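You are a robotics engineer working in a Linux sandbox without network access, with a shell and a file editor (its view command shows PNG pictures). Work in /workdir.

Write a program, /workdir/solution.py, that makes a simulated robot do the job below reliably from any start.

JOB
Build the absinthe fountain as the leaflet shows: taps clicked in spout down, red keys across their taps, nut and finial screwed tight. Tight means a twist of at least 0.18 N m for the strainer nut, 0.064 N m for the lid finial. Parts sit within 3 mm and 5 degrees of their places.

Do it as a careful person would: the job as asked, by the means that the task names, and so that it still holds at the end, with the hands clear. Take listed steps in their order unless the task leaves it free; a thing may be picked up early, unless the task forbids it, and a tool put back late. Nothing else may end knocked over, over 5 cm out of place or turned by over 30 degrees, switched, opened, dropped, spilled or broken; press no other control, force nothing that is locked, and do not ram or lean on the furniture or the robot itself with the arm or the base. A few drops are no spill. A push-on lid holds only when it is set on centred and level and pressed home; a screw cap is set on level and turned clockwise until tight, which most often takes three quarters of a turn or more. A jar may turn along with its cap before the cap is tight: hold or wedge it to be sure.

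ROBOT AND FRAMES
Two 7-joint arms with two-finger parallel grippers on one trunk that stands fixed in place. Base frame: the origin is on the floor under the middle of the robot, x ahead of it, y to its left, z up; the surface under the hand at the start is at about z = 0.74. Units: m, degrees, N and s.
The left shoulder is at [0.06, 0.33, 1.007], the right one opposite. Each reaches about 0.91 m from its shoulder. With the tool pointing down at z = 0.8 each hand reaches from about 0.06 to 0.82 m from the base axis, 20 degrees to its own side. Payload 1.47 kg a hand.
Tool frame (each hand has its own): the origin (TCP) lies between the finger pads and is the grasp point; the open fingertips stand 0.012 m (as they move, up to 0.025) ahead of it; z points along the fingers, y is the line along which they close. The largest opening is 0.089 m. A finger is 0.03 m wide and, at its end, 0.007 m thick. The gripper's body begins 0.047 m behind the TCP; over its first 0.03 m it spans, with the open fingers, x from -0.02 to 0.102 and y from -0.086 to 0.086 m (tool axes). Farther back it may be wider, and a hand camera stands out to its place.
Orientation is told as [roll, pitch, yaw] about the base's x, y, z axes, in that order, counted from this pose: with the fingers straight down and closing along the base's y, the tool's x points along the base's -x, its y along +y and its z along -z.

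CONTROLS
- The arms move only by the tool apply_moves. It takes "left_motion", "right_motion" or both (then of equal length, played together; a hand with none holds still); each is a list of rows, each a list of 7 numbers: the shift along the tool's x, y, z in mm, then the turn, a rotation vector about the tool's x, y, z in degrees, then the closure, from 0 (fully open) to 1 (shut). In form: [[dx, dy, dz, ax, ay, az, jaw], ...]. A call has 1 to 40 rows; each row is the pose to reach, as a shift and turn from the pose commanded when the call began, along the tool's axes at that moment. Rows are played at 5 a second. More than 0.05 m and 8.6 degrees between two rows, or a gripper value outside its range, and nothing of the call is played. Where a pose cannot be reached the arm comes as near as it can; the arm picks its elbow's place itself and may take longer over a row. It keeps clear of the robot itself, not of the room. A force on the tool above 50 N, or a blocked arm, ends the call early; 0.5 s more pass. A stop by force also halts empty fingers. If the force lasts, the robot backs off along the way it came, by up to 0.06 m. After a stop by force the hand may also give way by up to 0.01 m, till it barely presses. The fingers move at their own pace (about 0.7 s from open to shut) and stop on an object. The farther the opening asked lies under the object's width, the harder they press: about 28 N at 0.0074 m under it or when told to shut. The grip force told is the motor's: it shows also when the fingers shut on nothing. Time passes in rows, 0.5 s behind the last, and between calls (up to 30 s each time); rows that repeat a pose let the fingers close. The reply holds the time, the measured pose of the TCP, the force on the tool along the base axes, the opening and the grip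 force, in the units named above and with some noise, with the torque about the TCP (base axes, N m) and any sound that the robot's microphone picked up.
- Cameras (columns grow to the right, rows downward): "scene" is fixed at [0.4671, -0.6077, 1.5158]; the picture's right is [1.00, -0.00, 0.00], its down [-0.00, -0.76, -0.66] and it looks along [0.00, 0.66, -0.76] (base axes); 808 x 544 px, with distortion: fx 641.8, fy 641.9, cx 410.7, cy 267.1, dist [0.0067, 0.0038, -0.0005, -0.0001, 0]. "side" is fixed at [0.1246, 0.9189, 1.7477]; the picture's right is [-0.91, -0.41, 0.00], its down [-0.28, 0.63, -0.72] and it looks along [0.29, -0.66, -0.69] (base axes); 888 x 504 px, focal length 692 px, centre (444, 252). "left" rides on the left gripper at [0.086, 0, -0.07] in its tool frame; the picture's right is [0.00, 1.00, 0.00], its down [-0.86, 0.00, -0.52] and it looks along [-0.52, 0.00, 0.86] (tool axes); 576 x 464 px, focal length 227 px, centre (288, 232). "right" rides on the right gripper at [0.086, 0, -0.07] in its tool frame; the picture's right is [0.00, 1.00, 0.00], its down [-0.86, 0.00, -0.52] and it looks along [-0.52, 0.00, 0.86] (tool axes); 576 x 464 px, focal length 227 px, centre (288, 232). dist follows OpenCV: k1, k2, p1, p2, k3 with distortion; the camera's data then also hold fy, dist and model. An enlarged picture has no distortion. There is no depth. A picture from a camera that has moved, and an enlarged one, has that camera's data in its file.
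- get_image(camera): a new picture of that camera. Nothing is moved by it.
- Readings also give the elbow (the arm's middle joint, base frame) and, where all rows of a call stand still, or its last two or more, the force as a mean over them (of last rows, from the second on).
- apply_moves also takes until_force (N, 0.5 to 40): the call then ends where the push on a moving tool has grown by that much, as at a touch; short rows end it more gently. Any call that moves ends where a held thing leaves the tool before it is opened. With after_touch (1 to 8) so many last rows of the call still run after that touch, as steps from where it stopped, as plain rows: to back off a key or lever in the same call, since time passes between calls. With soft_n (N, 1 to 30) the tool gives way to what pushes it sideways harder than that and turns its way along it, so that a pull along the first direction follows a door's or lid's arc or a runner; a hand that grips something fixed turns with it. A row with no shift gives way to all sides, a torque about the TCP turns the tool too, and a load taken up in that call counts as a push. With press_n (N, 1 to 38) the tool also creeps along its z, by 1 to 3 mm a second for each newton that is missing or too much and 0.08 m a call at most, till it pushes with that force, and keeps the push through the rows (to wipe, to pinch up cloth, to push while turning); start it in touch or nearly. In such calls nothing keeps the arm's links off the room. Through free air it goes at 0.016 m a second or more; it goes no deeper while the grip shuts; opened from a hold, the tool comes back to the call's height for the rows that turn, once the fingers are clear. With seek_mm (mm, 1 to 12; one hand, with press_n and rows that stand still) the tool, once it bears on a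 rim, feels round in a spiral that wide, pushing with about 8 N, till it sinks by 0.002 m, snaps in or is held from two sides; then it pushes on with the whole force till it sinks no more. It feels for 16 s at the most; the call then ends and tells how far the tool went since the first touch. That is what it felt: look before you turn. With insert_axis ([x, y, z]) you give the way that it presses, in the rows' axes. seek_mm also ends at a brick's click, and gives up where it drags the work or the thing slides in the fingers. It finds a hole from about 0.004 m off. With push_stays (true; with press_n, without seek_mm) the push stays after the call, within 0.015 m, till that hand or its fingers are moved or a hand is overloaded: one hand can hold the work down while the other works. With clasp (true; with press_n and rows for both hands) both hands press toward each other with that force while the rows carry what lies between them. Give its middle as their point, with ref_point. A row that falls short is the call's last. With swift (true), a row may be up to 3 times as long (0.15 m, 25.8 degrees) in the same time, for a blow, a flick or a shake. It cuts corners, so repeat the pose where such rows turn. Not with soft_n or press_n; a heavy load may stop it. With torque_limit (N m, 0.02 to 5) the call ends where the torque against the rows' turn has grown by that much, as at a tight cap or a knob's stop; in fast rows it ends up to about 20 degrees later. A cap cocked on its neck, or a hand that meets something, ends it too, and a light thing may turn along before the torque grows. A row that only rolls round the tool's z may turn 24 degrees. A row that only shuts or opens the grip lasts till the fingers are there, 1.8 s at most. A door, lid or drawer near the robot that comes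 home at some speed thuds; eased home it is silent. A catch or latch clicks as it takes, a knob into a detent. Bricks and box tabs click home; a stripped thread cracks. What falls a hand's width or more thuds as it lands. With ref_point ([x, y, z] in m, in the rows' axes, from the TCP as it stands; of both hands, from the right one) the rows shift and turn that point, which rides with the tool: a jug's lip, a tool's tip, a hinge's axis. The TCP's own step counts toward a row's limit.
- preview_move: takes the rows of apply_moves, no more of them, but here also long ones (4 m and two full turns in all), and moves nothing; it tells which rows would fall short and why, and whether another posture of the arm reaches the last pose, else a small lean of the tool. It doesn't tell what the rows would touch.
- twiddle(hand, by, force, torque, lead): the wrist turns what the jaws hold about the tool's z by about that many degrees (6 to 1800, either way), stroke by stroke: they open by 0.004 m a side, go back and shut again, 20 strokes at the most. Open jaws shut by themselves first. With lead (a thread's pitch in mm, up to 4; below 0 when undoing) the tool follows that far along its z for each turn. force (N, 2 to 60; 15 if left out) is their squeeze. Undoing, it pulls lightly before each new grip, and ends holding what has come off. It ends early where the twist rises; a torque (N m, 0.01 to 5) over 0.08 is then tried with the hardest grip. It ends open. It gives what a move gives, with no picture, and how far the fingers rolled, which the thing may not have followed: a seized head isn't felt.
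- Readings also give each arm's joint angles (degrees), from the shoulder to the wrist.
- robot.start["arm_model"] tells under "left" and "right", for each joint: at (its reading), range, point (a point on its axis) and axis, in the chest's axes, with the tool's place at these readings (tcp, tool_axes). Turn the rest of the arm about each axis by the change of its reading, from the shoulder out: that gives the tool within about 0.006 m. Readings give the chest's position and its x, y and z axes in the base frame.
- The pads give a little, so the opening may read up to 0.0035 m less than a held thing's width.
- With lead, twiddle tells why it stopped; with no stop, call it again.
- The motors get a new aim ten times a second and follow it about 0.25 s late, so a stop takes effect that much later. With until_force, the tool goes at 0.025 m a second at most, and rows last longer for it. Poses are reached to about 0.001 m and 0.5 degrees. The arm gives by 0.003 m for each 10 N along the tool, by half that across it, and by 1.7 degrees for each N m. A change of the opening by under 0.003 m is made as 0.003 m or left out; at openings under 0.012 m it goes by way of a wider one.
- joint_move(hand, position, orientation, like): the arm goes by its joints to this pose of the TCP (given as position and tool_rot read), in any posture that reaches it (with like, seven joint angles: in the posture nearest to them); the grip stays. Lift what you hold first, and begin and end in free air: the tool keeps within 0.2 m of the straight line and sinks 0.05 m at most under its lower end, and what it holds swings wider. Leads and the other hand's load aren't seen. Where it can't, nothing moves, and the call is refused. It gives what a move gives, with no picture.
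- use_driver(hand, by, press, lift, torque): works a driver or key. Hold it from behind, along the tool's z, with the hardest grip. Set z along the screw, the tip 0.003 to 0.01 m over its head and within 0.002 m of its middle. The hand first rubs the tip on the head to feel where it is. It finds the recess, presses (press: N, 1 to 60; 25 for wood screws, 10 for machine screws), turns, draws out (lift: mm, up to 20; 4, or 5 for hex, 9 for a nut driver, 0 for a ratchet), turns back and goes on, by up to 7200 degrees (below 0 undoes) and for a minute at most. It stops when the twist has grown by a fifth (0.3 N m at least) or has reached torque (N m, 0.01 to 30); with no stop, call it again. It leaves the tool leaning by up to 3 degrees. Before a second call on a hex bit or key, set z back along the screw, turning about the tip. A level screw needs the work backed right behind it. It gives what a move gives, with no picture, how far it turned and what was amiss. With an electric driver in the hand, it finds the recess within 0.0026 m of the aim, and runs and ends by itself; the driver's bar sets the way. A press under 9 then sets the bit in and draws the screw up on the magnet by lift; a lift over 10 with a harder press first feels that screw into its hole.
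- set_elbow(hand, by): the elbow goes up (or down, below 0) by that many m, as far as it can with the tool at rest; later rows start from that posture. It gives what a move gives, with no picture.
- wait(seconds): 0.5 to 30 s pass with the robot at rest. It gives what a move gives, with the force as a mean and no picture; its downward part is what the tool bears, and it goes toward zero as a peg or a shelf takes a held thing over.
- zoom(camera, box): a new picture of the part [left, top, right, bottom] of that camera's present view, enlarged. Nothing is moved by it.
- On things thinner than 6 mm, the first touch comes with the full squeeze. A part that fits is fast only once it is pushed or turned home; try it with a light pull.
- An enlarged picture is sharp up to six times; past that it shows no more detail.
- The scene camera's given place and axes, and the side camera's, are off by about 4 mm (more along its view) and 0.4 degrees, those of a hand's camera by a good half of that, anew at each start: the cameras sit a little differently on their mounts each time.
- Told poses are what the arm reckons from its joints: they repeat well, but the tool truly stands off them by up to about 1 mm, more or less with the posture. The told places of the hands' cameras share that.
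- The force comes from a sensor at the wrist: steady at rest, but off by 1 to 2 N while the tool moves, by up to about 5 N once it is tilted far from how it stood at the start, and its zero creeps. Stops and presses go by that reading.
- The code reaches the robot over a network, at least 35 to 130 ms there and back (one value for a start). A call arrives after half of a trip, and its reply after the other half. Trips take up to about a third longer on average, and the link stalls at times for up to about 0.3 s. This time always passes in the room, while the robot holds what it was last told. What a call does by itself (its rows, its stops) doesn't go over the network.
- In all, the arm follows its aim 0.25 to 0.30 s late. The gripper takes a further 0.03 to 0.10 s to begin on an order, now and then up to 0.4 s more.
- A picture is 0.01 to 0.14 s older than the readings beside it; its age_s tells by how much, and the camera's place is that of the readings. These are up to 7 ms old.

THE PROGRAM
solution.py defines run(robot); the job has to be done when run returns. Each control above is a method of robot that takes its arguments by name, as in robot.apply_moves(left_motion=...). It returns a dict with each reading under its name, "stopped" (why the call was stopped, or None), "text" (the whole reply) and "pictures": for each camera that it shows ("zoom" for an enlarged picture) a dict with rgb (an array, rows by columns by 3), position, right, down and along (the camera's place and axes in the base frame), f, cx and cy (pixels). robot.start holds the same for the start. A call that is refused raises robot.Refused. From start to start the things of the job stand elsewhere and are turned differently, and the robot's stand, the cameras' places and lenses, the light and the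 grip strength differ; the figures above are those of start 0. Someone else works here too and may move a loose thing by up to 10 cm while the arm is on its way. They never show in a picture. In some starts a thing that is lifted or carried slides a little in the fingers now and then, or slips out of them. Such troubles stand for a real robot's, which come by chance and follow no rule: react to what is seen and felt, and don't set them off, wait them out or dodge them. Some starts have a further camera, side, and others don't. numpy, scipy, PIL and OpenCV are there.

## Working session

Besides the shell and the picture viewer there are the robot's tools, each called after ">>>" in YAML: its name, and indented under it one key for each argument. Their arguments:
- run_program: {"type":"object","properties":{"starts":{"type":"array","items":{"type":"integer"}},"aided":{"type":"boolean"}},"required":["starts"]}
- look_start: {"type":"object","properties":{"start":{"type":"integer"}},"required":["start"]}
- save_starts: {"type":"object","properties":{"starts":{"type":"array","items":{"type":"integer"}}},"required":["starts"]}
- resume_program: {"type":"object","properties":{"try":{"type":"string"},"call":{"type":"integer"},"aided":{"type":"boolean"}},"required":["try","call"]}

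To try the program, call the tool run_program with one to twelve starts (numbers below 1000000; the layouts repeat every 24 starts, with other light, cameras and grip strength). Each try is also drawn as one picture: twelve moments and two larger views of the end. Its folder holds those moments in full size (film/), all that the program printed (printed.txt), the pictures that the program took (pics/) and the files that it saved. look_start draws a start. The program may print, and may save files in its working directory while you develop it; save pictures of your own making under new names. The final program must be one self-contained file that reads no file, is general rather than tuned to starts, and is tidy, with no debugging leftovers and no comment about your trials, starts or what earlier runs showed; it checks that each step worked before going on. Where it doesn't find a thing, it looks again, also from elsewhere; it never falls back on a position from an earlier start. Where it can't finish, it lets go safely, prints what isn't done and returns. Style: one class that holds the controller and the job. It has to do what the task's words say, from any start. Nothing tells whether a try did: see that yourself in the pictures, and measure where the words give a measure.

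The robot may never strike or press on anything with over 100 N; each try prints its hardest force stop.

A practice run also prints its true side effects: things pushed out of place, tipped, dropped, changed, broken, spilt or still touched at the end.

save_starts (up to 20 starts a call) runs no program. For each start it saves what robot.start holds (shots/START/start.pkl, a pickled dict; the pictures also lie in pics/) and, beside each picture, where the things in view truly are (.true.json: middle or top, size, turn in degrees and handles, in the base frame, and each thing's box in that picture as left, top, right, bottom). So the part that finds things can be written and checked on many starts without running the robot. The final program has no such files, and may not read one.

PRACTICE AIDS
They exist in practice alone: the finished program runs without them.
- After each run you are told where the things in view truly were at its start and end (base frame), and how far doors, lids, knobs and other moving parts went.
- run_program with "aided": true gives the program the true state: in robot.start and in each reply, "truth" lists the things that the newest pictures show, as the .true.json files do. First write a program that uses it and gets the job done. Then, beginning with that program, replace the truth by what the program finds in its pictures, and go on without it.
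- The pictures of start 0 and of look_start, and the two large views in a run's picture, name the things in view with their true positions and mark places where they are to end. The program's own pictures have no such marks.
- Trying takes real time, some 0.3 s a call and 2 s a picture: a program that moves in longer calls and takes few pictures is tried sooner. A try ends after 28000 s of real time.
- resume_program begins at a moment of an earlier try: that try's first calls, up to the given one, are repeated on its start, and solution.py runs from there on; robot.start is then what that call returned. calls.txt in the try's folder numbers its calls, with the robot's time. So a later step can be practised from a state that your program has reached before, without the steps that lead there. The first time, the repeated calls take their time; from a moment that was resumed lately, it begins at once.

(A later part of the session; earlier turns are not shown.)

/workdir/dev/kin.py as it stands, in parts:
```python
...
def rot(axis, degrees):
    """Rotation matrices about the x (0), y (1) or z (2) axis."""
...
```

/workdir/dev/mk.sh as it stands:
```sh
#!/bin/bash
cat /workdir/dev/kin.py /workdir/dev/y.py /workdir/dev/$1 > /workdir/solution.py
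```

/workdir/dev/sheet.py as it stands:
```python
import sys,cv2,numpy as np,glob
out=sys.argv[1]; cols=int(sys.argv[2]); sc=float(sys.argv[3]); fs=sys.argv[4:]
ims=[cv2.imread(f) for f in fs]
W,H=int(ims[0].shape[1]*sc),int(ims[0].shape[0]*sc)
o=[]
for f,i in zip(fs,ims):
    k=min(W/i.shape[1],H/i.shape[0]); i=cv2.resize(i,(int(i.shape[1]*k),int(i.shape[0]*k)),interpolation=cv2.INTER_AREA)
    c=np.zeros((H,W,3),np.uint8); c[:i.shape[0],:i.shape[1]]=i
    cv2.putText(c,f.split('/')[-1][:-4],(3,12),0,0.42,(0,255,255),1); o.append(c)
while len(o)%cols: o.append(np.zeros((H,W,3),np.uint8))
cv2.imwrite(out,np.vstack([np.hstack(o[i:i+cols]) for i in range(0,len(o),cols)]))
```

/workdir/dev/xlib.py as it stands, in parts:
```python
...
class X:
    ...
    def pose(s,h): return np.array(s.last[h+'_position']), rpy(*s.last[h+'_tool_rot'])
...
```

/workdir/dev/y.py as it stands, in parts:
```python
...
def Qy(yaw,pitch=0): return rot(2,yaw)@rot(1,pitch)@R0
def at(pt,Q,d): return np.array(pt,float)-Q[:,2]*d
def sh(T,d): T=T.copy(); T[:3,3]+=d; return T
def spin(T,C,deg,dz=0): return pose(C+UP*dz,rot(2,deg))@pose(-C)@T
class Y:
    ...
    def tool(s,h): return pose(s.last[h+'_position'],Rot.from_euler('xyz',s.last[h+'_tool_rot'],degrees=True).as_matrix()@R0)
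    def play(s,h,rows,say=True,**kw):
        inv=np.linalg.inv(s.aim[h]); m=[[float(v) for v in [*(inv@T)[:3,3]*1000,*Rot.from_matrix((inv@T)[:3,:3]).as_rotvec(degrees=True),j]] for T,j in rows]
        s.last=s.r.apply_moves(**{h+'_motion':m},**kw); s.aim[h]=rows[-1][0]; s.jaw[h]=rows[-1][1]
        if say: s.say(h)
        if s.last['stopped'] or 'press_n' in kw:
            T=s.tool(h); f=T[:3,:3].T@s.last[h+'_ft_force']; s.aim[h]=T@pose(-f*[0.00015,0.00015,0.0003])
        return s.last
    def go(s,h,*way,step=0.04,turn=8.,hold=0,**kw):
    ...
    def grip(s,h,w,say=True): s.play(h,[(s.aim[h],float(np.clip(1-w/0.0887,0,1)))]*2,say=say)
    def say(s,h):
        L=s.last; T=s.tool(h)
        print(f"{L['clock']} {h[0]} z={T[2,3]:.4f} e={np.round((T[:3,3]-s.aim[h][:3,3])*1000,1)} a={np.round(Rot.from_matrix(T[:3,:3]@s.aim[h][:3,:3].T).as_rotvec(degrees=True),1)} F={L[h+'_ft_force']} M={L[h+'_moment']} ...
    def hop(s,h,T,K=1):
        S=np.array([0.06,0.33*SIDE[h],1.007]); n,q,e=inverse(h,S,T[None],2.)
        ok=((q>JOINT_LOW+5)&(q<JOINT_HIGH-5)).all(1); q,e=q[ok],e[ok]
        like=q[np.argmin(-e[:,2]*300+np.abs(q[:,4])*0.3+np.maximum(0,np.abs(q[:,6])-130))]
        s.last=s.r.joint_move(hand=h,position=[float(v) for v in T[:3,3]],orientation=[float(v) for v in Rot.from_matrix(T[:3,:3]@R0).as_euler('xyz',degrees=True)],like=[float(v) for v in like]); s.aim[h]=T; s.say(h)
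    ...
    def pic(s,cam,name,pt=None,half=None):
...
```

>>> resume_program:
  try: "031_start0"
  call: 300

```text
start 0: the program ran to its end; ended at 574 s after 29 calls; force stops 0; side effects: none; picture: runs/033_start0/film.png
truly, at the start (base frame, m): stem sleeve middle [0.747, 0.102, 0.79], turned -127.0 degrees; tap hub middle [0.734, -0.205, 0.755], turned 86.0 degrees; tap key middle [0.484, -0.231, 0.756], turned -24.0 degrees; tap key middle [0.375, -0.135, 0.756], turned 171.0 degrees; tap key middle [0.716, 0.025, 0.756], turned 16.0 degrees; tap key middle [0.496, 0.023, 0.756], turned -84.0 degrees; bowl seal middle [0.542, -0.246, 0.744], turned -179.0 degrees; fountain bowl middle [0.7, 0.233, 0.782], turned -132.0 degrees; fountain lid middle [0.547, 0.33, 0.765], turned 90.0 degrees; drip tap middle [0.418, 0.281, 0.761], turned -84.0 degrees; drip tap middle [0.424, 0.229, 0.761], turned -84.0 degrees; drip tap middle [0.429, 0.177, 0.761], turned -84.0 degrees; drip tap middle [0.434, 0.126, 0.761], turned -84.0 degrees; strainer nut middle [0.523, -0.067, 0.752], turned -173.0 degrees; lid finial middle [0.653, -0.169, 0.751], turned 165.0 degrees; tap holder middle [0.432, 0.204, 0.748], turned -84.0 degrees
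truly, at the end (base frame, m): stem sleeve middle [0.607, 0.039, 0.83], turned -128.0 degrees; tap hub middle [0.607, 0.039, 0.895], turned 93.0 degrees; tap key middle [0.598, -0.185, 0.747], turned -157.0 degrees; tap key middle [0.375, -0.135, 0.756], turned 171.0 degrees; tap key middle [0.716, 0.025, 0.756], turned 16.0 degrees; tap key middle [0.496, 0.023, 0.756], turned -84.0 degrees; fountain bowl middle [0.607, 0.039, 0.961], turned -134.0 degrees; fountain lid middle [0.609, 0.039, 1.022], turned 90.0 degrees; drip tap middle [0.418, 0.281, 0.761], turned -84.0 degrees; drip tap middle [0.424, 0.229, 0.761], turned -84.0 degrees; drip tap middle [0.429, 0.177, 0.761], turned -84.0 degrees; drip tap middle [0.548, 0.035, 0.889], turned -87.0 degrees; lid finial middle [0.616, -0.147, 0.751], turned 12.0 degrees; carrying post middle [0.42, 0.485, 0.825], turned 90.0 degrees; fountain foot middle [0.608, 0.039, 0.837], turned -85.0 degrees; juniper bitters bottle middle [0.51, 0.485, 0.792], turned 0.0 degrees
0.7704 e=[-0.6 -0.1 -0.1] a=[-0.1 -0.   0.1] F=[-0.6, 0.0, -0.1] M=[0.01, -0.04, -0.04] w=0.0229 
536.5 r z=0.8496 e=[-1.   0.5 -0.9] a=[-0.1  0.1  0.1] F=[-0.6, 0.0, -0.4] M=[0.03, -0.06, -0.04] w=0.0 stopped in row 4 (right hand): the held thing left the tool;
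[[ 0.304  0.174  0.937  0.6  ]
 [ 0.054 -0.985  0.165 -0.244]
 [ 0.951 -0.    -0.309  0.76 ]
 [ 0.     0.     0.     1.   ]]
542.0 r z=0.8904 e=[-0.3  0.1  0.4] a=[-0.1  0.2 -0.1] F=[-0.5, 0.0, -0.1] M=[0.02, -0.07, 0.0] w=0.0 
545.0 r z=0.8902 e=[-0.1 -0.3  0.2] a=[-0.   0.1 -0.1] F=[-0.2, 0.0, -0.1] M=[0.01, -0.03, 0.0] w=0.0 
547.8 r z=0.8609 e=[-0.5  0.1  0.5] a=[0.2 0.  0.3] F=[-0.3, 0.2, 0.0] M=[0.01, -0.02, -0.02] w=0.0 
548.8 r z=0.8100 e=[-0.3  0.6 -0.4] a=[0.2 0.  0.3] F=[-0.3, 0.0, -0.3] M=[0.02, -0.03, -0.01] w=0.0 
550.8 r z=0.7864 e=[-3.9  1.  20. ] a=[0.1 0.1 0.2] F=[-0.1, 0.2, -0.3] M=[0.01, -0.03, -0.03] w=0.0 stopped in row 2 (right hand): the arm was blocked (hand on  stops so far: 1
553.0 r z=0.7745 e=[-2.8  1.1 19.1] a=[0.1 0.1 0.2] F=[-0.3, 0.3, 0.0] M=[0.0, 0.0, -0.03] w=0.0 stopped in row 8 (right hand): the arm was blocked; the comm stops so far: 2
554.6 r z=0.7745 e=[-0.1  0.   0. ] a=[0. 0. 0.] F=[-0.4, 0.1, 0.0] M=[0.01, 0.0, -0.01] w=0.04  the right wrist leant on something, up to 6 N stops so far: 2
555.8 r z=0.8336 e=[-0.3  0.2 -0.9] a=[0. 0. 0.] F=[-0.3, 0.3, -0.3] M=[0.01, -0.04, -0.04] w=0.04  stops so far: 2
558.1 r z=0.8306 e=[ 0.  -0.8  0.5] a=[ 0.  -0.1 -0.1] F=[-0.3, 0.0, 0.2] M=[-0.01, -0.04, -0.02] w=0.04  stops so far: 2
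559.5 r z=0.7692 e=[-0.6  0.3 -0.9] a=[ 0.  -0.1 -0. ] F=[-0.3, 0.1, -0.1] M=[-0.01, -0.03, -0.02] w=0.04  stops so far: 2
560.9 r z=0.7697 e=[-0.4  0.1 -0.4] a=[ 0.  -0.1 -0. ] F=[-0.2, 0.0, -0.1] M=[0.0, -0.03, -0.01] w=0.0  stops so far: 2
564.1 r z=1.0898 e=[ 0.1 -0.3 -0.3] a=[ 0.  -0.1 -0. ] F=[-0.3, 0.3, -0.2] M=[-0.02, -0.03, -0.03] w=0.0  stops so far: 2
568.3 r z=1.1097 e=[ 0.8 -0.3 -0.4] a=[-0.3  0.1  0.1] F=[-0.3, 0.3, -0.3] M=[-0.01, -0.04, -0.02] w=0.0  stops so far: 2
570.4 r z=1.1000 e=[ 0.7 -0.7 -0.1] a=[-0.3  0.  -0. ] F=[-0.2, -0.2, 0.3] M=[0.02, -0.02, -0.01] w=0.0  stops so far: 2
571.5 r z=1.0845 e=[ 0.2 -0.2 -0.6] a=[ 0.   0.1 -0.1] F=[-0.3, 0.2, 0.0] M=[-0.02, -0.02, -0.02] w=0.0  stops so far: 2
574.3 r z=1.0710 e=[0.8 0.1 5.9] a=[-0.   0.1 -0.1] F=[-0.4, 0.2, 0.3] M=[-0.02, -0.06, -0.02] w=0.0 stopped in row 11 (right hand): the force on the tool change stops so far: 2
[8.19963015e-04 1.26182617e-04 3.00873844e-01]
```

```bash
cd /workdir; d=runs/033_start0; python dev/sheet.py tmp/a.png 5 0.6 $d/x_f[2-6].png; tail -1 $d/calls.txt
```

```text
329 574.4 s zoom
```

View /workdir/tmp/a.png

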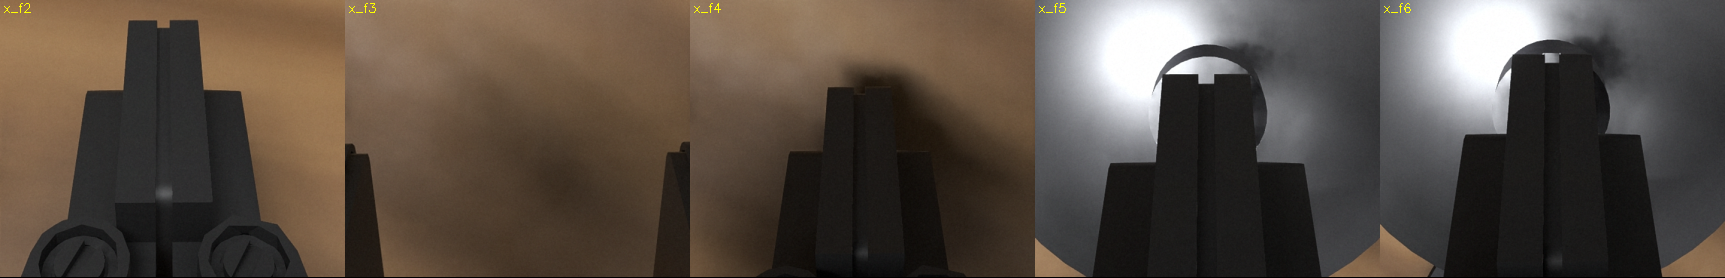

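```bash
cd /workdir; cat > dev/e27.py <<'E'
def run(robot):
    x=Y(robot,{'left':0.5,'right':0}); F=np.array([0.6088,0.039,0.74]); h='right'; x.sl=60
    P=pose([0.653,-0.169,0.751],rot(2,-126)@rot(1,100))@pose([0,0,-0.0165])
    Q=Qy(54,-28); c=(P@[0,0,0.014,1])[:3]; G=pose(at(c,Q,0.019),Q)
    rel=np.linalg.inv(P)@G
    x.grip(h,0.04,False); x.go(h,sh(x.aim[h],UP*0.08),say=False); x.hop(h,sh(G,UP*0.08)); x.go(h,G,hold=1); x.grip(h,0)
    x.go(h,sh(G,UP*0.08),step=0.02)
    if x.last['stopped']: return
    S=np.array([0.52,-0.24,0.74])
    c=[pose(F,rot(2,a))@rel for a in range(0,360,10)]; U=max(c,key=lambda T:T[:3,2]@[0.6,0.8,0])
    x.hop(h,pose(S+UP*0.15,Qy(-60,0))); x.hop(h,pose(S+UP*0.15,Qy(-130,0))); x.go(h,sh(U,[-0.08,-0.12,0.33]),sh(U,UP*0.33)); x.go(h,sh(U,UP*0.315),hold=1); x.pic(h,'f5',F+UP*0.31,0.04)
    print(x.last['right_joint angles'])
    x.go(h,sh(U,UP*0.295),step=0.002,until_force=3); print(x.tool(h)[:3,3]-U[:3,3]); x.pic(h,'f6',F+UP*0.31,0.04)
    x.pic('scene','f7',F+UP*0.31,0.08)
E
dev/mk.sh e27.py
```

```text
(no output)
```

>>> resume_program:
  try: "031_start0"
  call: 300

```text
start 0: the program ran to its end; ended at 551 s after 15 calls; force stops 0; side effects: af finial is still touched; picture: runs/034_start0/film.png
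truly, at the start (base frame, m): stem sleeve middle [0.747, 0.102, 0.79], turned -127.0 degrees; tap hub middle [0.734, -0.205, 0.755], turned 86.0 degrees; tap key middle [0.484, -0.231, 0.756], turned -24.0 degrees; tap key middle [0.375, -0.135, 0.756], turned 171.0 degrees; tap key middle [0.716, 0.025, 0.756], turned 16.0 degrees; tap key middle [0.496, 0.023, 0.756], turned -84.0 degrees; bowl seal middle [0.542, -0.246, 0.744], turned -179.0 degrees; fountain bowl middle [0.7, 0.233, 0.782], turned -132.0 degrees; fountain lid middle [0.547, 0.33, 0.765], turned 90.0 degrees; drip tap middle [0.418, 0.281, 0.761], turned -84.0 degrees; drip tap middle [0.424, 0.229, 0.761], turned -84.0 degrees; drip tap middle [0.429, 0.177, 0.761], turned -84.0 degrees; drip tap middle [0.434, 0.126, 0.761], turned -84.0 degrees; strainer nut middle [0.523, -0.067, 0.752], turned -173.0 degrees; lid finial middle [0.653, -0.169, 0.751], turned 165.0 degrees; tap holder middle [0.432, 0.204, 0.748], turned -84.0 degrees
truly, at the end (base frame, m): stem sleeve middle [0.607, 0.039, 0.83], turned -128.0 degrees; tap hub middle [0.607, 0.039, 0.895], turned 93.0 degrees; tap key middle [0.598, -0.185, 0.747], turned -157.0 degrees; tap key middle [0.375, -0.135, 0.756], turned 171.0 degrees; tap key middle [0.716, 0.025, 0.756], turned 16.0 degrees; tap key middle [0.496, 0.023, 0.756], turned -84.0 degrees; fountain bowl middle [0.607, 0.039, 0.961], turned -134.0 degrees; fountain lid middle [0.609, 0.04, 1.022], turned 90.0 degrees; drip tap middle [0.418, 0.281, 0.761], turned -84.0 degrees; drip tap middle [0.424, 0.229, 0.761], turned -84.0 degrees; drip tap middle [0.429, 0.177, 0.761], turned -84.0 degrees; drip tap middle [0.548, 0.035, 0.889], turned -87.0 degrees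; lid finial middle [0.609, 0.04, 1.063], turned -104.0 degrees; carrying post middle [0.42, 0.485, 0.825], turned 90.0 degrees; fountain foot middle [0.608, 0.039, 0.837], turned -85.0 degrees; key holder middle [0.42, -0.095, 0.748], turned -90.0 degrees
532.5 r z=0.8486 e=[-0.3  0.1  0.4] a=[ 0.1 -0.3 -0.1] F=[-0.4, 0.2, -0.1] M=[-0.01, -0.04, -0.05] w=0.04 
533.7 r z=0.7688 e=[0.1 0.3 0.6] a=[ 0.1 -0.1 -0. ] F=[-0.6, 0.2, 2.5] M=[-0.06, -0.08, -0.04] w=0.04 
535.1 r z=0.7698 e=[-0.6  0.7  1.6] a=[ 0.2 -0.1  0.2] F=[-2.3, 0.2, 5.3] M=[0.03, 0.01, -0.03] w=0.0229 
536.6 r z=0.8479 e=[-0.7  0.2 -0.3] a=[ 0.1 -0.1  0.1] F=[-0.5, 0.1, -0.6] M=[-0.01, -0.05, -0.04] w=0.0229 
542.1 r z=0.8902 e=[-0.6  0.   0.2] a=[-0.1  0.  -0. ] F=[-0.3, 0.0, -0.6] M=[0.01, -0.05, 0.0] w=0.0229 
544.3 r z=0.8903 e=[-0.2 -0.1  0.3] a=[0.1 0.1 0.2] F=[-0.2, 0.1, -0.5] M=[-0.01, -0.03, 0.0] w=0.0229 
547.8 r z=1.0896 e=[ 0.1  0.4 -0.3] a=[ 0.1  0.1 -0.1] F=[-0.5, 0.1, -0.6] M=[0.01, 0.01, -0.06] w=0.0229 
548.8 r z=1.0750 e=[-0.7  0.6  0.1] a=[ 0.1  0.1 -0. ] F=[-0.3, 0.1, -0.6] M=[0.02, 0.02, -0.04] w=0.0229 
[24.4, 5.2, 8.8, 113.7, 121.2, 18.6, -128.6]
551.0 r z=1.0663 e=[-0.4  0.3 11.4] a=[ 0.1  0.1 -0. ] F=[-0.4, -0.1, -0.4] M=[0.0, 0.04, -0.06] w=0.0229 stopped in row 7 (right hand): the force on the tool changed
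[-0.00038478  0.00034248  0.30642868]
```

```bash
cd /workdir; d=runs/034_start0; python dev/sheet.py tmp/a.png 3 0.8 $d/x_f[5-7].png; tail -1 $d/calls.txt
```

```text
315 551.4 s zoom
```

View /workdir/tmp/a.png

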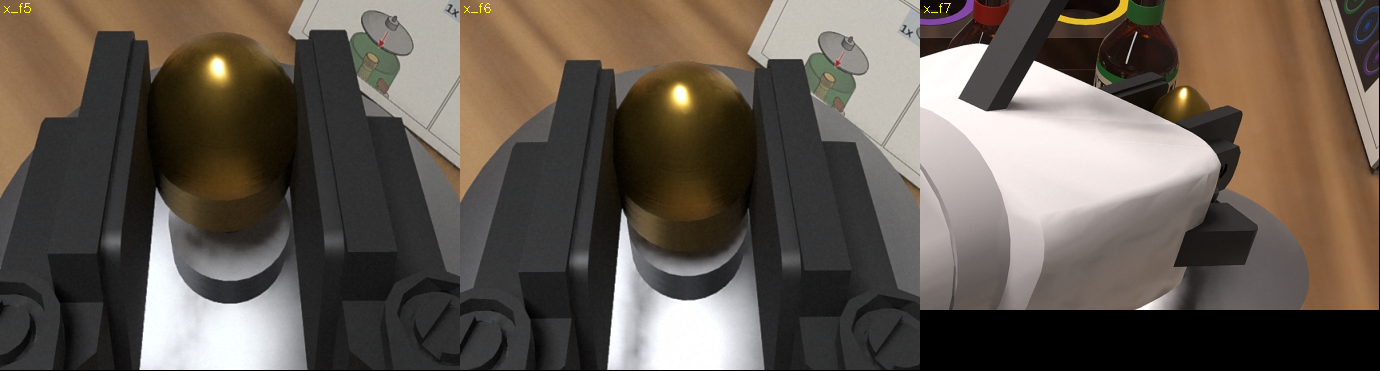

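```bash
cd /workdir; cat > dev/e28.py <<'E'
def run(robot):
    x=Y(robot,{'left':0.5,'right':1}); F=np.array([0.6086,0.0394,0.74]); h='right'; x.sl=40
    arc=lambda G,a,b,s,j:[(spin(G,F,t),j) for t in np.linspace(a,b,int(math.ceil(abs(b-a)/s))+1)[1:]]
    G=x.aim[h]
    x.play(h,[(G,1)]*5,press_n=4,insert_axis=[float(v) for v in G[:3,:3].T@-UP])
    G=x.aim[h]
    x.play(h,arc(G,0,20,5,1)); x.play(h,arc(G,20,-35,5,1))
    x.grip(h,0.04); x.go(h,sh(x.aim[h],UP*0.04)); x.pic(h,'f0',F+UP*0.31,0.04)
    Q=Qy(-146,30); G=pose(F+at(UP*(0.305+0.012),Q,0.020),Q); x.go(h,sh(G,UP*0.04)); x.pic(h,'f1',F+UP*0.31,0.04); x.go(h,G,hold=1)
    o=1-0.034/0.0887
    x.play(h,arc(G,0,40,8,o)); x.grip(h,0)
    for i in range(36):
        r=x.play(h,arc(G,40,-40,5,1)+[(spin(G,F,-40),1)],torque_limit=0.05,say=(i%4==0))
        if r['stopped']: x.say(h); break
        G=sh(G,-UP*0.001*80/360)
        x.play(h,[(x.aim[h],o)]*2+arc(G,-40,40,20,o)+[(spin(G,F,40),o)]*2+[(spin(G,F,40),1)]*2,say=False,swift=True)
    print('strokes',i);x.pic(h,'f2',F+UP*0.31,0.04)
E
dev/mk.sh e28.py
```

```text
(no output)
```

>>> resume_program:
  try: "034_start0"
  call: 315

```text
start 0: the program ran to its end; ended at 577 s after 15 calls; force stops 0; side effects: af finial is still touched; picture: runs/035_start0/film.png
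truly, at the start (base frame, m): stem sleeve middle [0.747, 0.102, 0.79], turned -127.0 degrees; tap hub middle [0.734, -0.205, 0.755], turned 86.0 degrees; tap key middle [0.484, -0.231, 0.756], turned -24.0 degrees; tap key middle [0.375, -0.135, 0.756], turned 171.0 degrees; tap key middle [0.716, 0.025, 0.756], turned 16.0 degrees; tap key middle [0.496, 0.023, 0.756], turned -84.0 degrees; bowl seal middle [0.542, -0.246, 0.744], turned -179.0 degrees; fountain bowl middle [0.7, 0.233, 0.782], turned -132.0 degrees; fountain lid middle [0.547, 0.33, 0.765], turned 90.0 degrees; drip tap middle [0.418, 0.281, 0.761], turned -84.0 degrees; drip tap middle [0.424, 0.229, 0.761], turned -84.0 degrees; drip tap middle [0.429, 0.177, 0.761], turned -84.0 degrees; drip tap middle [0.434, 0.126, 0.761], turned -84.0 degrees; strainer nut middle [0.523, -0.067, 0.752], turned -173.0 degrees; lid finial middle [0.653, -0.169, 0.751], turned 165.0 degrees; tap holder middle [0.432, 0.204, 0.748], turned -84.0 degrees
truly, at the end (base frame, m): stem sleeve middle [0.607, 0.039, 0.83], turned -128.0 degrees; tap hub middle [0.608, 0.039, 0.895], turned 93.0 degrees; tap key middle [0.598, -0.185, 0.747], turned -157.0 degrees; tap key middle [0.375, -0.135, 0.756], turned 171.0 degrees; tap key middle [0.716, 0.025, 0.756], turned 16.0 degrees; tap key middle [0.496, 0.023, 0.756], turned -84.0 degrees; fountain bowl middle [0.607, 0.039, 0.961], turned -134.0 degrees; fountain lid middle [0.608, 0.04, 1.022], turned 42.0 degrees; drip tap middle [0.418, 0.281, 0.761], turned -84.0 degrees; drip tap middle [0.424, 0.229, 0.761], turned -84.0 degrees; drip tap middle [0.429, 0.177, 0.761], turned -84.0 degrees; drip tap middle [0.548, 0.035, 0.889], turned -87.0 degrees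; lid finial middle [0.608, 0.04, 1.056], turned 140.0 degrees; carrying post middle [0.42, 0.485, 0.825], turned 90.0 degrees; fountain foot middle [0.608, 0.039, 0.837], turned -85.0 degrees; juniper bitters bottle middle [0.51, 0.485, 0.792], turned 0.0 degrees
553.1 r z=1.0608 e=[-0.5 -0.3 -5.4] a=[-0.1  0.2 -0. ] F=[-1.2, -0.5, -1.8] M=[-0.08, 0.12, -0.03] w=0.0229 
554.5 r z=1.0624 e=[-0.2  0.5  1.4] a=[-0.1 -0.4  0.3] F=[-2.2, -0.6, -1.5] M=[-0.03, 0.14, 0.0] w=0.0229 
559.1 r z=1.0625 e=[-0.4 -0.2  1.5] a=[-0.1 -0.2  0.1] F=[-0.4, -0.2, -1.6] M=[0.01, 0.02, 0.01] w=0.0229 
560.4 r z=1.0625 e=[-0.4  0.   1.5] a=[-0.  -0.2  0.2] F=[-0.3, 0.2, -0.1] M=[0.01, -0.01, -0.03] w=0.0403 
561.6 r z=1.1025 e=[-0.3  0.4  1.5] a=[-0.1 -0.2  0.2] F=[-0.2, 0.3, -0.1] M=[0.0, -0.02, -0.06] w=0.0403 
563.7 r z=1.1155 e=[-0.  -0.6  1.2] a=[-0.2 -0.5  0. ] F=[-0.2, -0.1, 0.0] M=[0.01, -0.02, -0.02] w=0.0403 
565.2 r z=1.0753 e=[-0.2 -0.1  1. ] a=[-0.1 -0.6  0.1] F=[-0.4, 0.1, 0.0] M=[-0.01, -0.03, -0.03] w=0.0403 
567.0 r z=1.0758 e=[-0.  -0.3  1.5] a=[ 0.1 -0.4  0.1] F=[-0.4, 0.1, -0.2] M=[0.0, -0.02, -0.04] w=0.0345 
568.5 r z=1.0759 e=[-0.1 -0.4  1.6] a=[ 0.1 -0.4 -0. ] F=[-1.3, -0.1, -0.2] M=[-0.02, -0.03, -0.04] w=0.0223 
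572.5 r z=1.0750 e=[-0.3 -0.1  0.7] a=[-0.3 -0.1  0.1] F=[-1.0, -0.5, -0.2] M=[-0.08, -0.01, -0.04] w=0.0223 
576.6 r z=1.0762 e=[-0.  -0.1 -0. ] a=[0. 0. 0.] F=[-0.1, -0.5, -0.2] M=[-0.06, -0.07, -0.04] w=0.0223 stopped in row 2 (right hand): the torqu
strokes 1
```

```bash
cd /workdir; d=runs/035_start0; python dev/sheet.py tmp/a.png 3 0.7 $d/x_f[0-2].png; tail -1 $d/calls.txt; head -5 $d/printed.txt
```

```text
330 576.7 s zoom
553.1 r z=1.0608 e=[-0.5 -0.3 -5.4] a=[-0.1  0.2 -0. ] F=[-1.2, -0.5, -1.8] M=[-0.08, 0.12, -0.03] w=0.0229 
554.5 r z=1.0624 e=[-0.2  0.5  1.4] a=[-0.1 -0.4  0.3] F=[-2.2, -0.6, -1.5] M=[-0.03, 0.14, 0.0] w=0.0229 
559.1 r z=1.0625 e=[-0.4 -0.2  1.5] a=[-0.1 -0.2  0.1] F=[-0.4, -0.2, -1.6] M=[0.01, 0.02, 0.01] w=0.0229 
560.4 r z=1.0625 e=[-0.4  0.   1.5] a=[-0.  -0.2  0.2] F=[-0.3, 0.2, -0.1] M=[0.01, -0.01, -0.03] w=0.0403 
561.6 r z=1.1025 e=[-0.3  0.4  1.5] a=[-0.1 -0.2  0.2] F=[-0.2, 0.3, -0.1] M=[0.0, -0.02, -0.06] w=0.0403 
```

View /workdir/tmp/a.png

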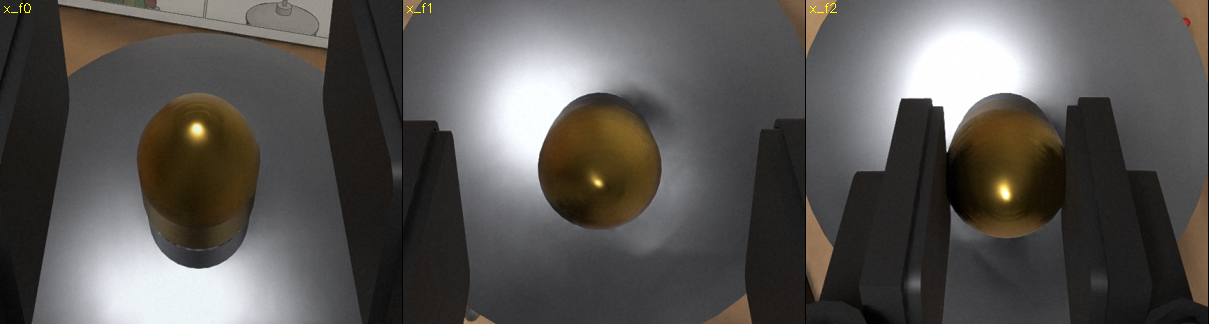

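```bash
cd /workdir; cat > dev/e29.py <<'E'
def run(robot):
    x=Y(robot,{'left':0.5,'right':1}); F=np.array([0.6081,0.0398,0.74]); h='right'; x.sl=40
    arc=lambda G,a,b,s,j:[(spin(G,F,t),j) for t in np.linspace(a,b,int(math.ceil(abs(b-a)/s))+1)[1:]]
    x.grip(h,0.034,False); o=1-0.034/0.0887
    Q=Qy(-146,30); G=pose(F+at(UP*(0.299+0.012),Q,0.020),Q)
    x.aim[h]=x.tool(h); x.go(h,spin(G,F,40),hold=1); x.grip(h,0)
    for i in range(22):
        rows=[(x.aim[h],1)]*2+[(sh(T,-UP*0.0025),j) for T,j in arc(G,40,-40,8,1)]; rows+=[rows[-1]]*2
        r=x.play(h,rows)
        if r['stopped'] or r[h+'_moment'][2]>0.09: break
        G=sh(G,-UP*0.001*80/360)
        x.play(h,[(spin(G,F,-40),1),(spin(G,F,-40),o),(spin(G,F,-40),o)]+arc(G,-40,40,20,o)+[(spin(G,F,40),o)]*2+[(spin(G,F,40),1)]*2,say=False,swift=True)
    print('strokes',i);x.pic(h,'f2',F+UP*0.31,0.04)
E
dev/mk.sh e29.py
```

```text
(no output)
```

>>> resume_program:
  try: "035_start0"
  call: 330

```text
start 0: the program ran to its end; ended at 730 s after 48 calls; force stops 0; side effects: af finial is still touched; picture: runs/036_start0/film.png
truly, at the start (base frame, m): stem sleeve middle [0.747, 0.102, 0.79], turned -127.0 degrees; tap hub middle [0.734, -0.205, 0.755], turned 86.0 degrees; tap key middle [0.484, -0.231, 0.756], turned -24.0 degrees; tap key middle [0.375, -0.135, 0.756], turned 171.0 degrees; tap key middle [0.716, 0.025, 0.756], turned 16.0 degrees; tap key middle [0.496, 0.023, 0.756], turned -84.0 degrees; bowl seal middle [0.542, -0.246, 0.744], turned -179.0 degrees; fountain bowl middle [0.7, 0.233, 0.782], turned -132.0 degrees; fountain lid middle [0.547, 0.33, 0.765], turned 90.0 degrees; drip tap middle [0.418, 0.281, 0.761], turned -84.0 degrees; drip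 tap middle [0.424, 0.229, 0.761], turned -84.0 degrees; drip tap middle [0.429, 0.177, 0.761], turned -84.0 degrees; drip tap middle [0.434, 0.126, 0.761], turned -84.0 degrees; strainer nut middle [0.523, -0.067, 0.752], turned -173.0 degrees; lid finial middle [0.653, -0.169, 0.751], turned 165.0 degrees; tap holder middle [0.432, 0.204, 0.748], turned -84.0 degrees
truly, at the end (base frame, m): stem sleeve middle [0.607, 0.039, 0.83], turned -130.0 degrees; tap hub middle [0.608, 0.039, 0.895], turned 92.0 degrees; tap key middle [0.598, -0.185, 0.747], turned -157.0 degrees; tap key middle [0.375, -0.135, 0.756], turned 171.0 degrees; tap key middle [0.716, 0.025, 0.756], turned 16.0 degrees; tap key middle [0.496, 0.023, 0.756], turned -84.0 degrees; fountain bowl middle [0.609, 0.04, 0.961], turned -150.0 degrees; fountain lid middle [0.61, 0.041, 1.022], turned -2.0 degrees; drip tap middle [0.418, 0.281, 0.761], turned -84.0 degrees; drip tap middle [0.424, 0.229, 0.761], turned -84.0 degrees; drip tap middle [0.429, 0.177, 0.761], turned -84.0 degrees; drip tap middle [0.548, 0.037, 0.889], turned -88.0 degrees; lid finial middle [0.61, 0.041, 1.053], turned 178.0 degrees; carrying post middle [0.42, 0.485, 0.825], turned 90.0 degrees; fountain foot middle [0.608, 0.039, 0.837], turned -85.0 degrees; leaflet middle [0.909, -0.004, 0.873], turned -86.0 degrees
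0. ] F=[-0.3, 0.2, 0.0] M=[-0.02, -0.01, -0.03] w=0.0339 
580.3 r z=1.0685 e=[ 0.2 -0.3  0.2] a=[ 0.   0.1 -0. ] F=[-0.6, 0.1, 0.2] M=[-0.01, -0.01, -0.03] w=0.0229 
583.8 r z=1.0681 e=[-0.4 -0.4  2.3] a=[ 0.2 -0.  -0.3] F=[0.0, 0.3, 3.1] M=[-0.04, -0.17, 0.01] w=0.0229 
590.5 r z=1.0680 e=[-0.1 -0.7  2.4] a=[ 0.2 -0.1 -0.3] F=[0.0, 0.6, 4.6] M=[0.02, -0.14, 0.02] w=0.0223 
597.2 r z=1.0667 e=[-0.6 -0.2  1.3] a=[ 0.2 -0.2 -0.3] F=[-0.6, 0.1, 3.0] M=[-0.1, -0.02, -0.01] w=0.0229 
603.9 r z=1.0664 e=[-0.8 -0.   1.2] a=[ 0.3 -0.1 -0.4] F=[-0.7, 0.4, 3.5] M=[-0.03, -0.04, -0.01] w=0.0229 
610.6 r z=1.0662 e=[ 0.  -0.1  1.3] a=[ 0.2 -0.1 -0.4] F=[-0.1, 0.4, 3.2] M=[-0.03, -0.17, -0.01] w=0.0229 
617.5 r z=1.0666 e=[ 0.3 -0.2  1.9] a=[ 0.2  0.1 -0.3] F=[-0.5, 0.3, 3.4] M=[-0.08, -0.13, 0.0] w=0.0229 
624.2 r z=1.0661 e=[-0.5 -0.2  1.6] a=[ 0.3 -0.1 -0.2] F=[-0.6, 0.4, 3.0] M=[-0.03, -0.03, -0.01] w=0.0223 
631.1 r z=1.0651 e=[ 0.  -0.   0.8] a=[ 0.2 -0.1 -0.4] F=[-0.7, -0.1, 2.8] M=[-0.04, -0.06, -0.02] w=0.0229 
638.0 r z=1.0653 e=[0.3 0.1 1.3] a=[ 0.3 -0.2 -0.4] F=[-0.6, -0.2, 3.0] M=[-0.03, -0.01, 0.0] w=0.0223 
644.9 r z=1.0652 e=[0.2 0.2 1.4] a=[ 0.2 -0.2 -0.2] F=[-0.8, 0.2, 2.8] M=[0.05, -0.03, -0.01] w=0.0229 
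651.7 r z=1.0656 e=[ 0.2 -0.2  2. ] a=[ 0.1 -0.3  0. ] F=[-0.7, 0.5, 4.9] M=[-0.02, -0.03, -0.01] w=0.0229 
658.4 r z=1.0644 e=[0.1 0.1 1. ] a=[ 0.2 -0.2 -0.1] F=[-0.8, 0.5, 2.9] M=[-0.05, -0.03, -0.01] w=0.0229 
665.1 r z=1.0643 e=[1.  0.3 1.1] a=[ 0.3  0.2 -0.4] F=[-0.9, 0.3, 3.2] M=[-0.03, -0.05, -0.02] w=0.0229 
672.0 r z=1.0649 e=[0.4 0.5 2. ] a=[ 0.3 -0.2 -0.1] F=[-0.9, 0.8, 4.0] M=[0.09, -0.07, 0.0] w=0.0223 
678.9 r z=1.0645 e=[0.6 0.7 1.8] a=[ 0.3  0.1 -0.3] F=[-0.4, 0.5, 2.9] M=[-0.08, -0.08, -0.01] w=0.0229 
685.9 r z=1.0643 e=[ 1.1 -0.2  1.8] a=[-0.  -0.2 -0.1] F=[-0.9, 0.2, 4.6] M=[0.04, -0.03, 0.01] w=0.0223 
692.5 r z=1.0634 e=[0.9 0.2 1.1] a=[ 0.2 -0.1 -0.2] F=[-0.5, 0.5, 2.9] M=[0.04, -0.06, 0.0] w=0.0229 
699.7 r z=1.0637 e=[0.9 0.4 1.7] a=[ 0.3 -0.  -0.2] F=[-0.4, 0.2, 3.1] M=[-0.03, -0.02, 0.0] w=0.0223 
706.4 r z=1.0629 e=[0.4 0.3 1.1] a=[ 0.2 -0.2 -0.2] F=[-0.4, 1.1, 2.8] M=[-0.02, -0.05, -0.02] w=0.0229 
713.1 r z=1.0628 e=[ 1.1 -0.1  1.2] a=[ 0.3 -0.1 -0.2] F=[-1.0, 0.4, 3.2] M=[-0.11, -0.04, -0.02] w=0.0223 
719.8 r z=1.0619 e=[0.7 0.6 0.5] a=[ 0.2 -0.2 -0.2] F=[-0.3, 0.7, 3.2] M=[-0.05, -0.02, -0.01] w=0.0229 
726.7 r z=1.0627 e=[1.  0.6 1.5] a=[ 0.2 -0.1  0. ] F=[-1.3, 0.6, 4.3] M=[0.05, -0.02, -0.01] w=0.0229 
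strokes 21
```

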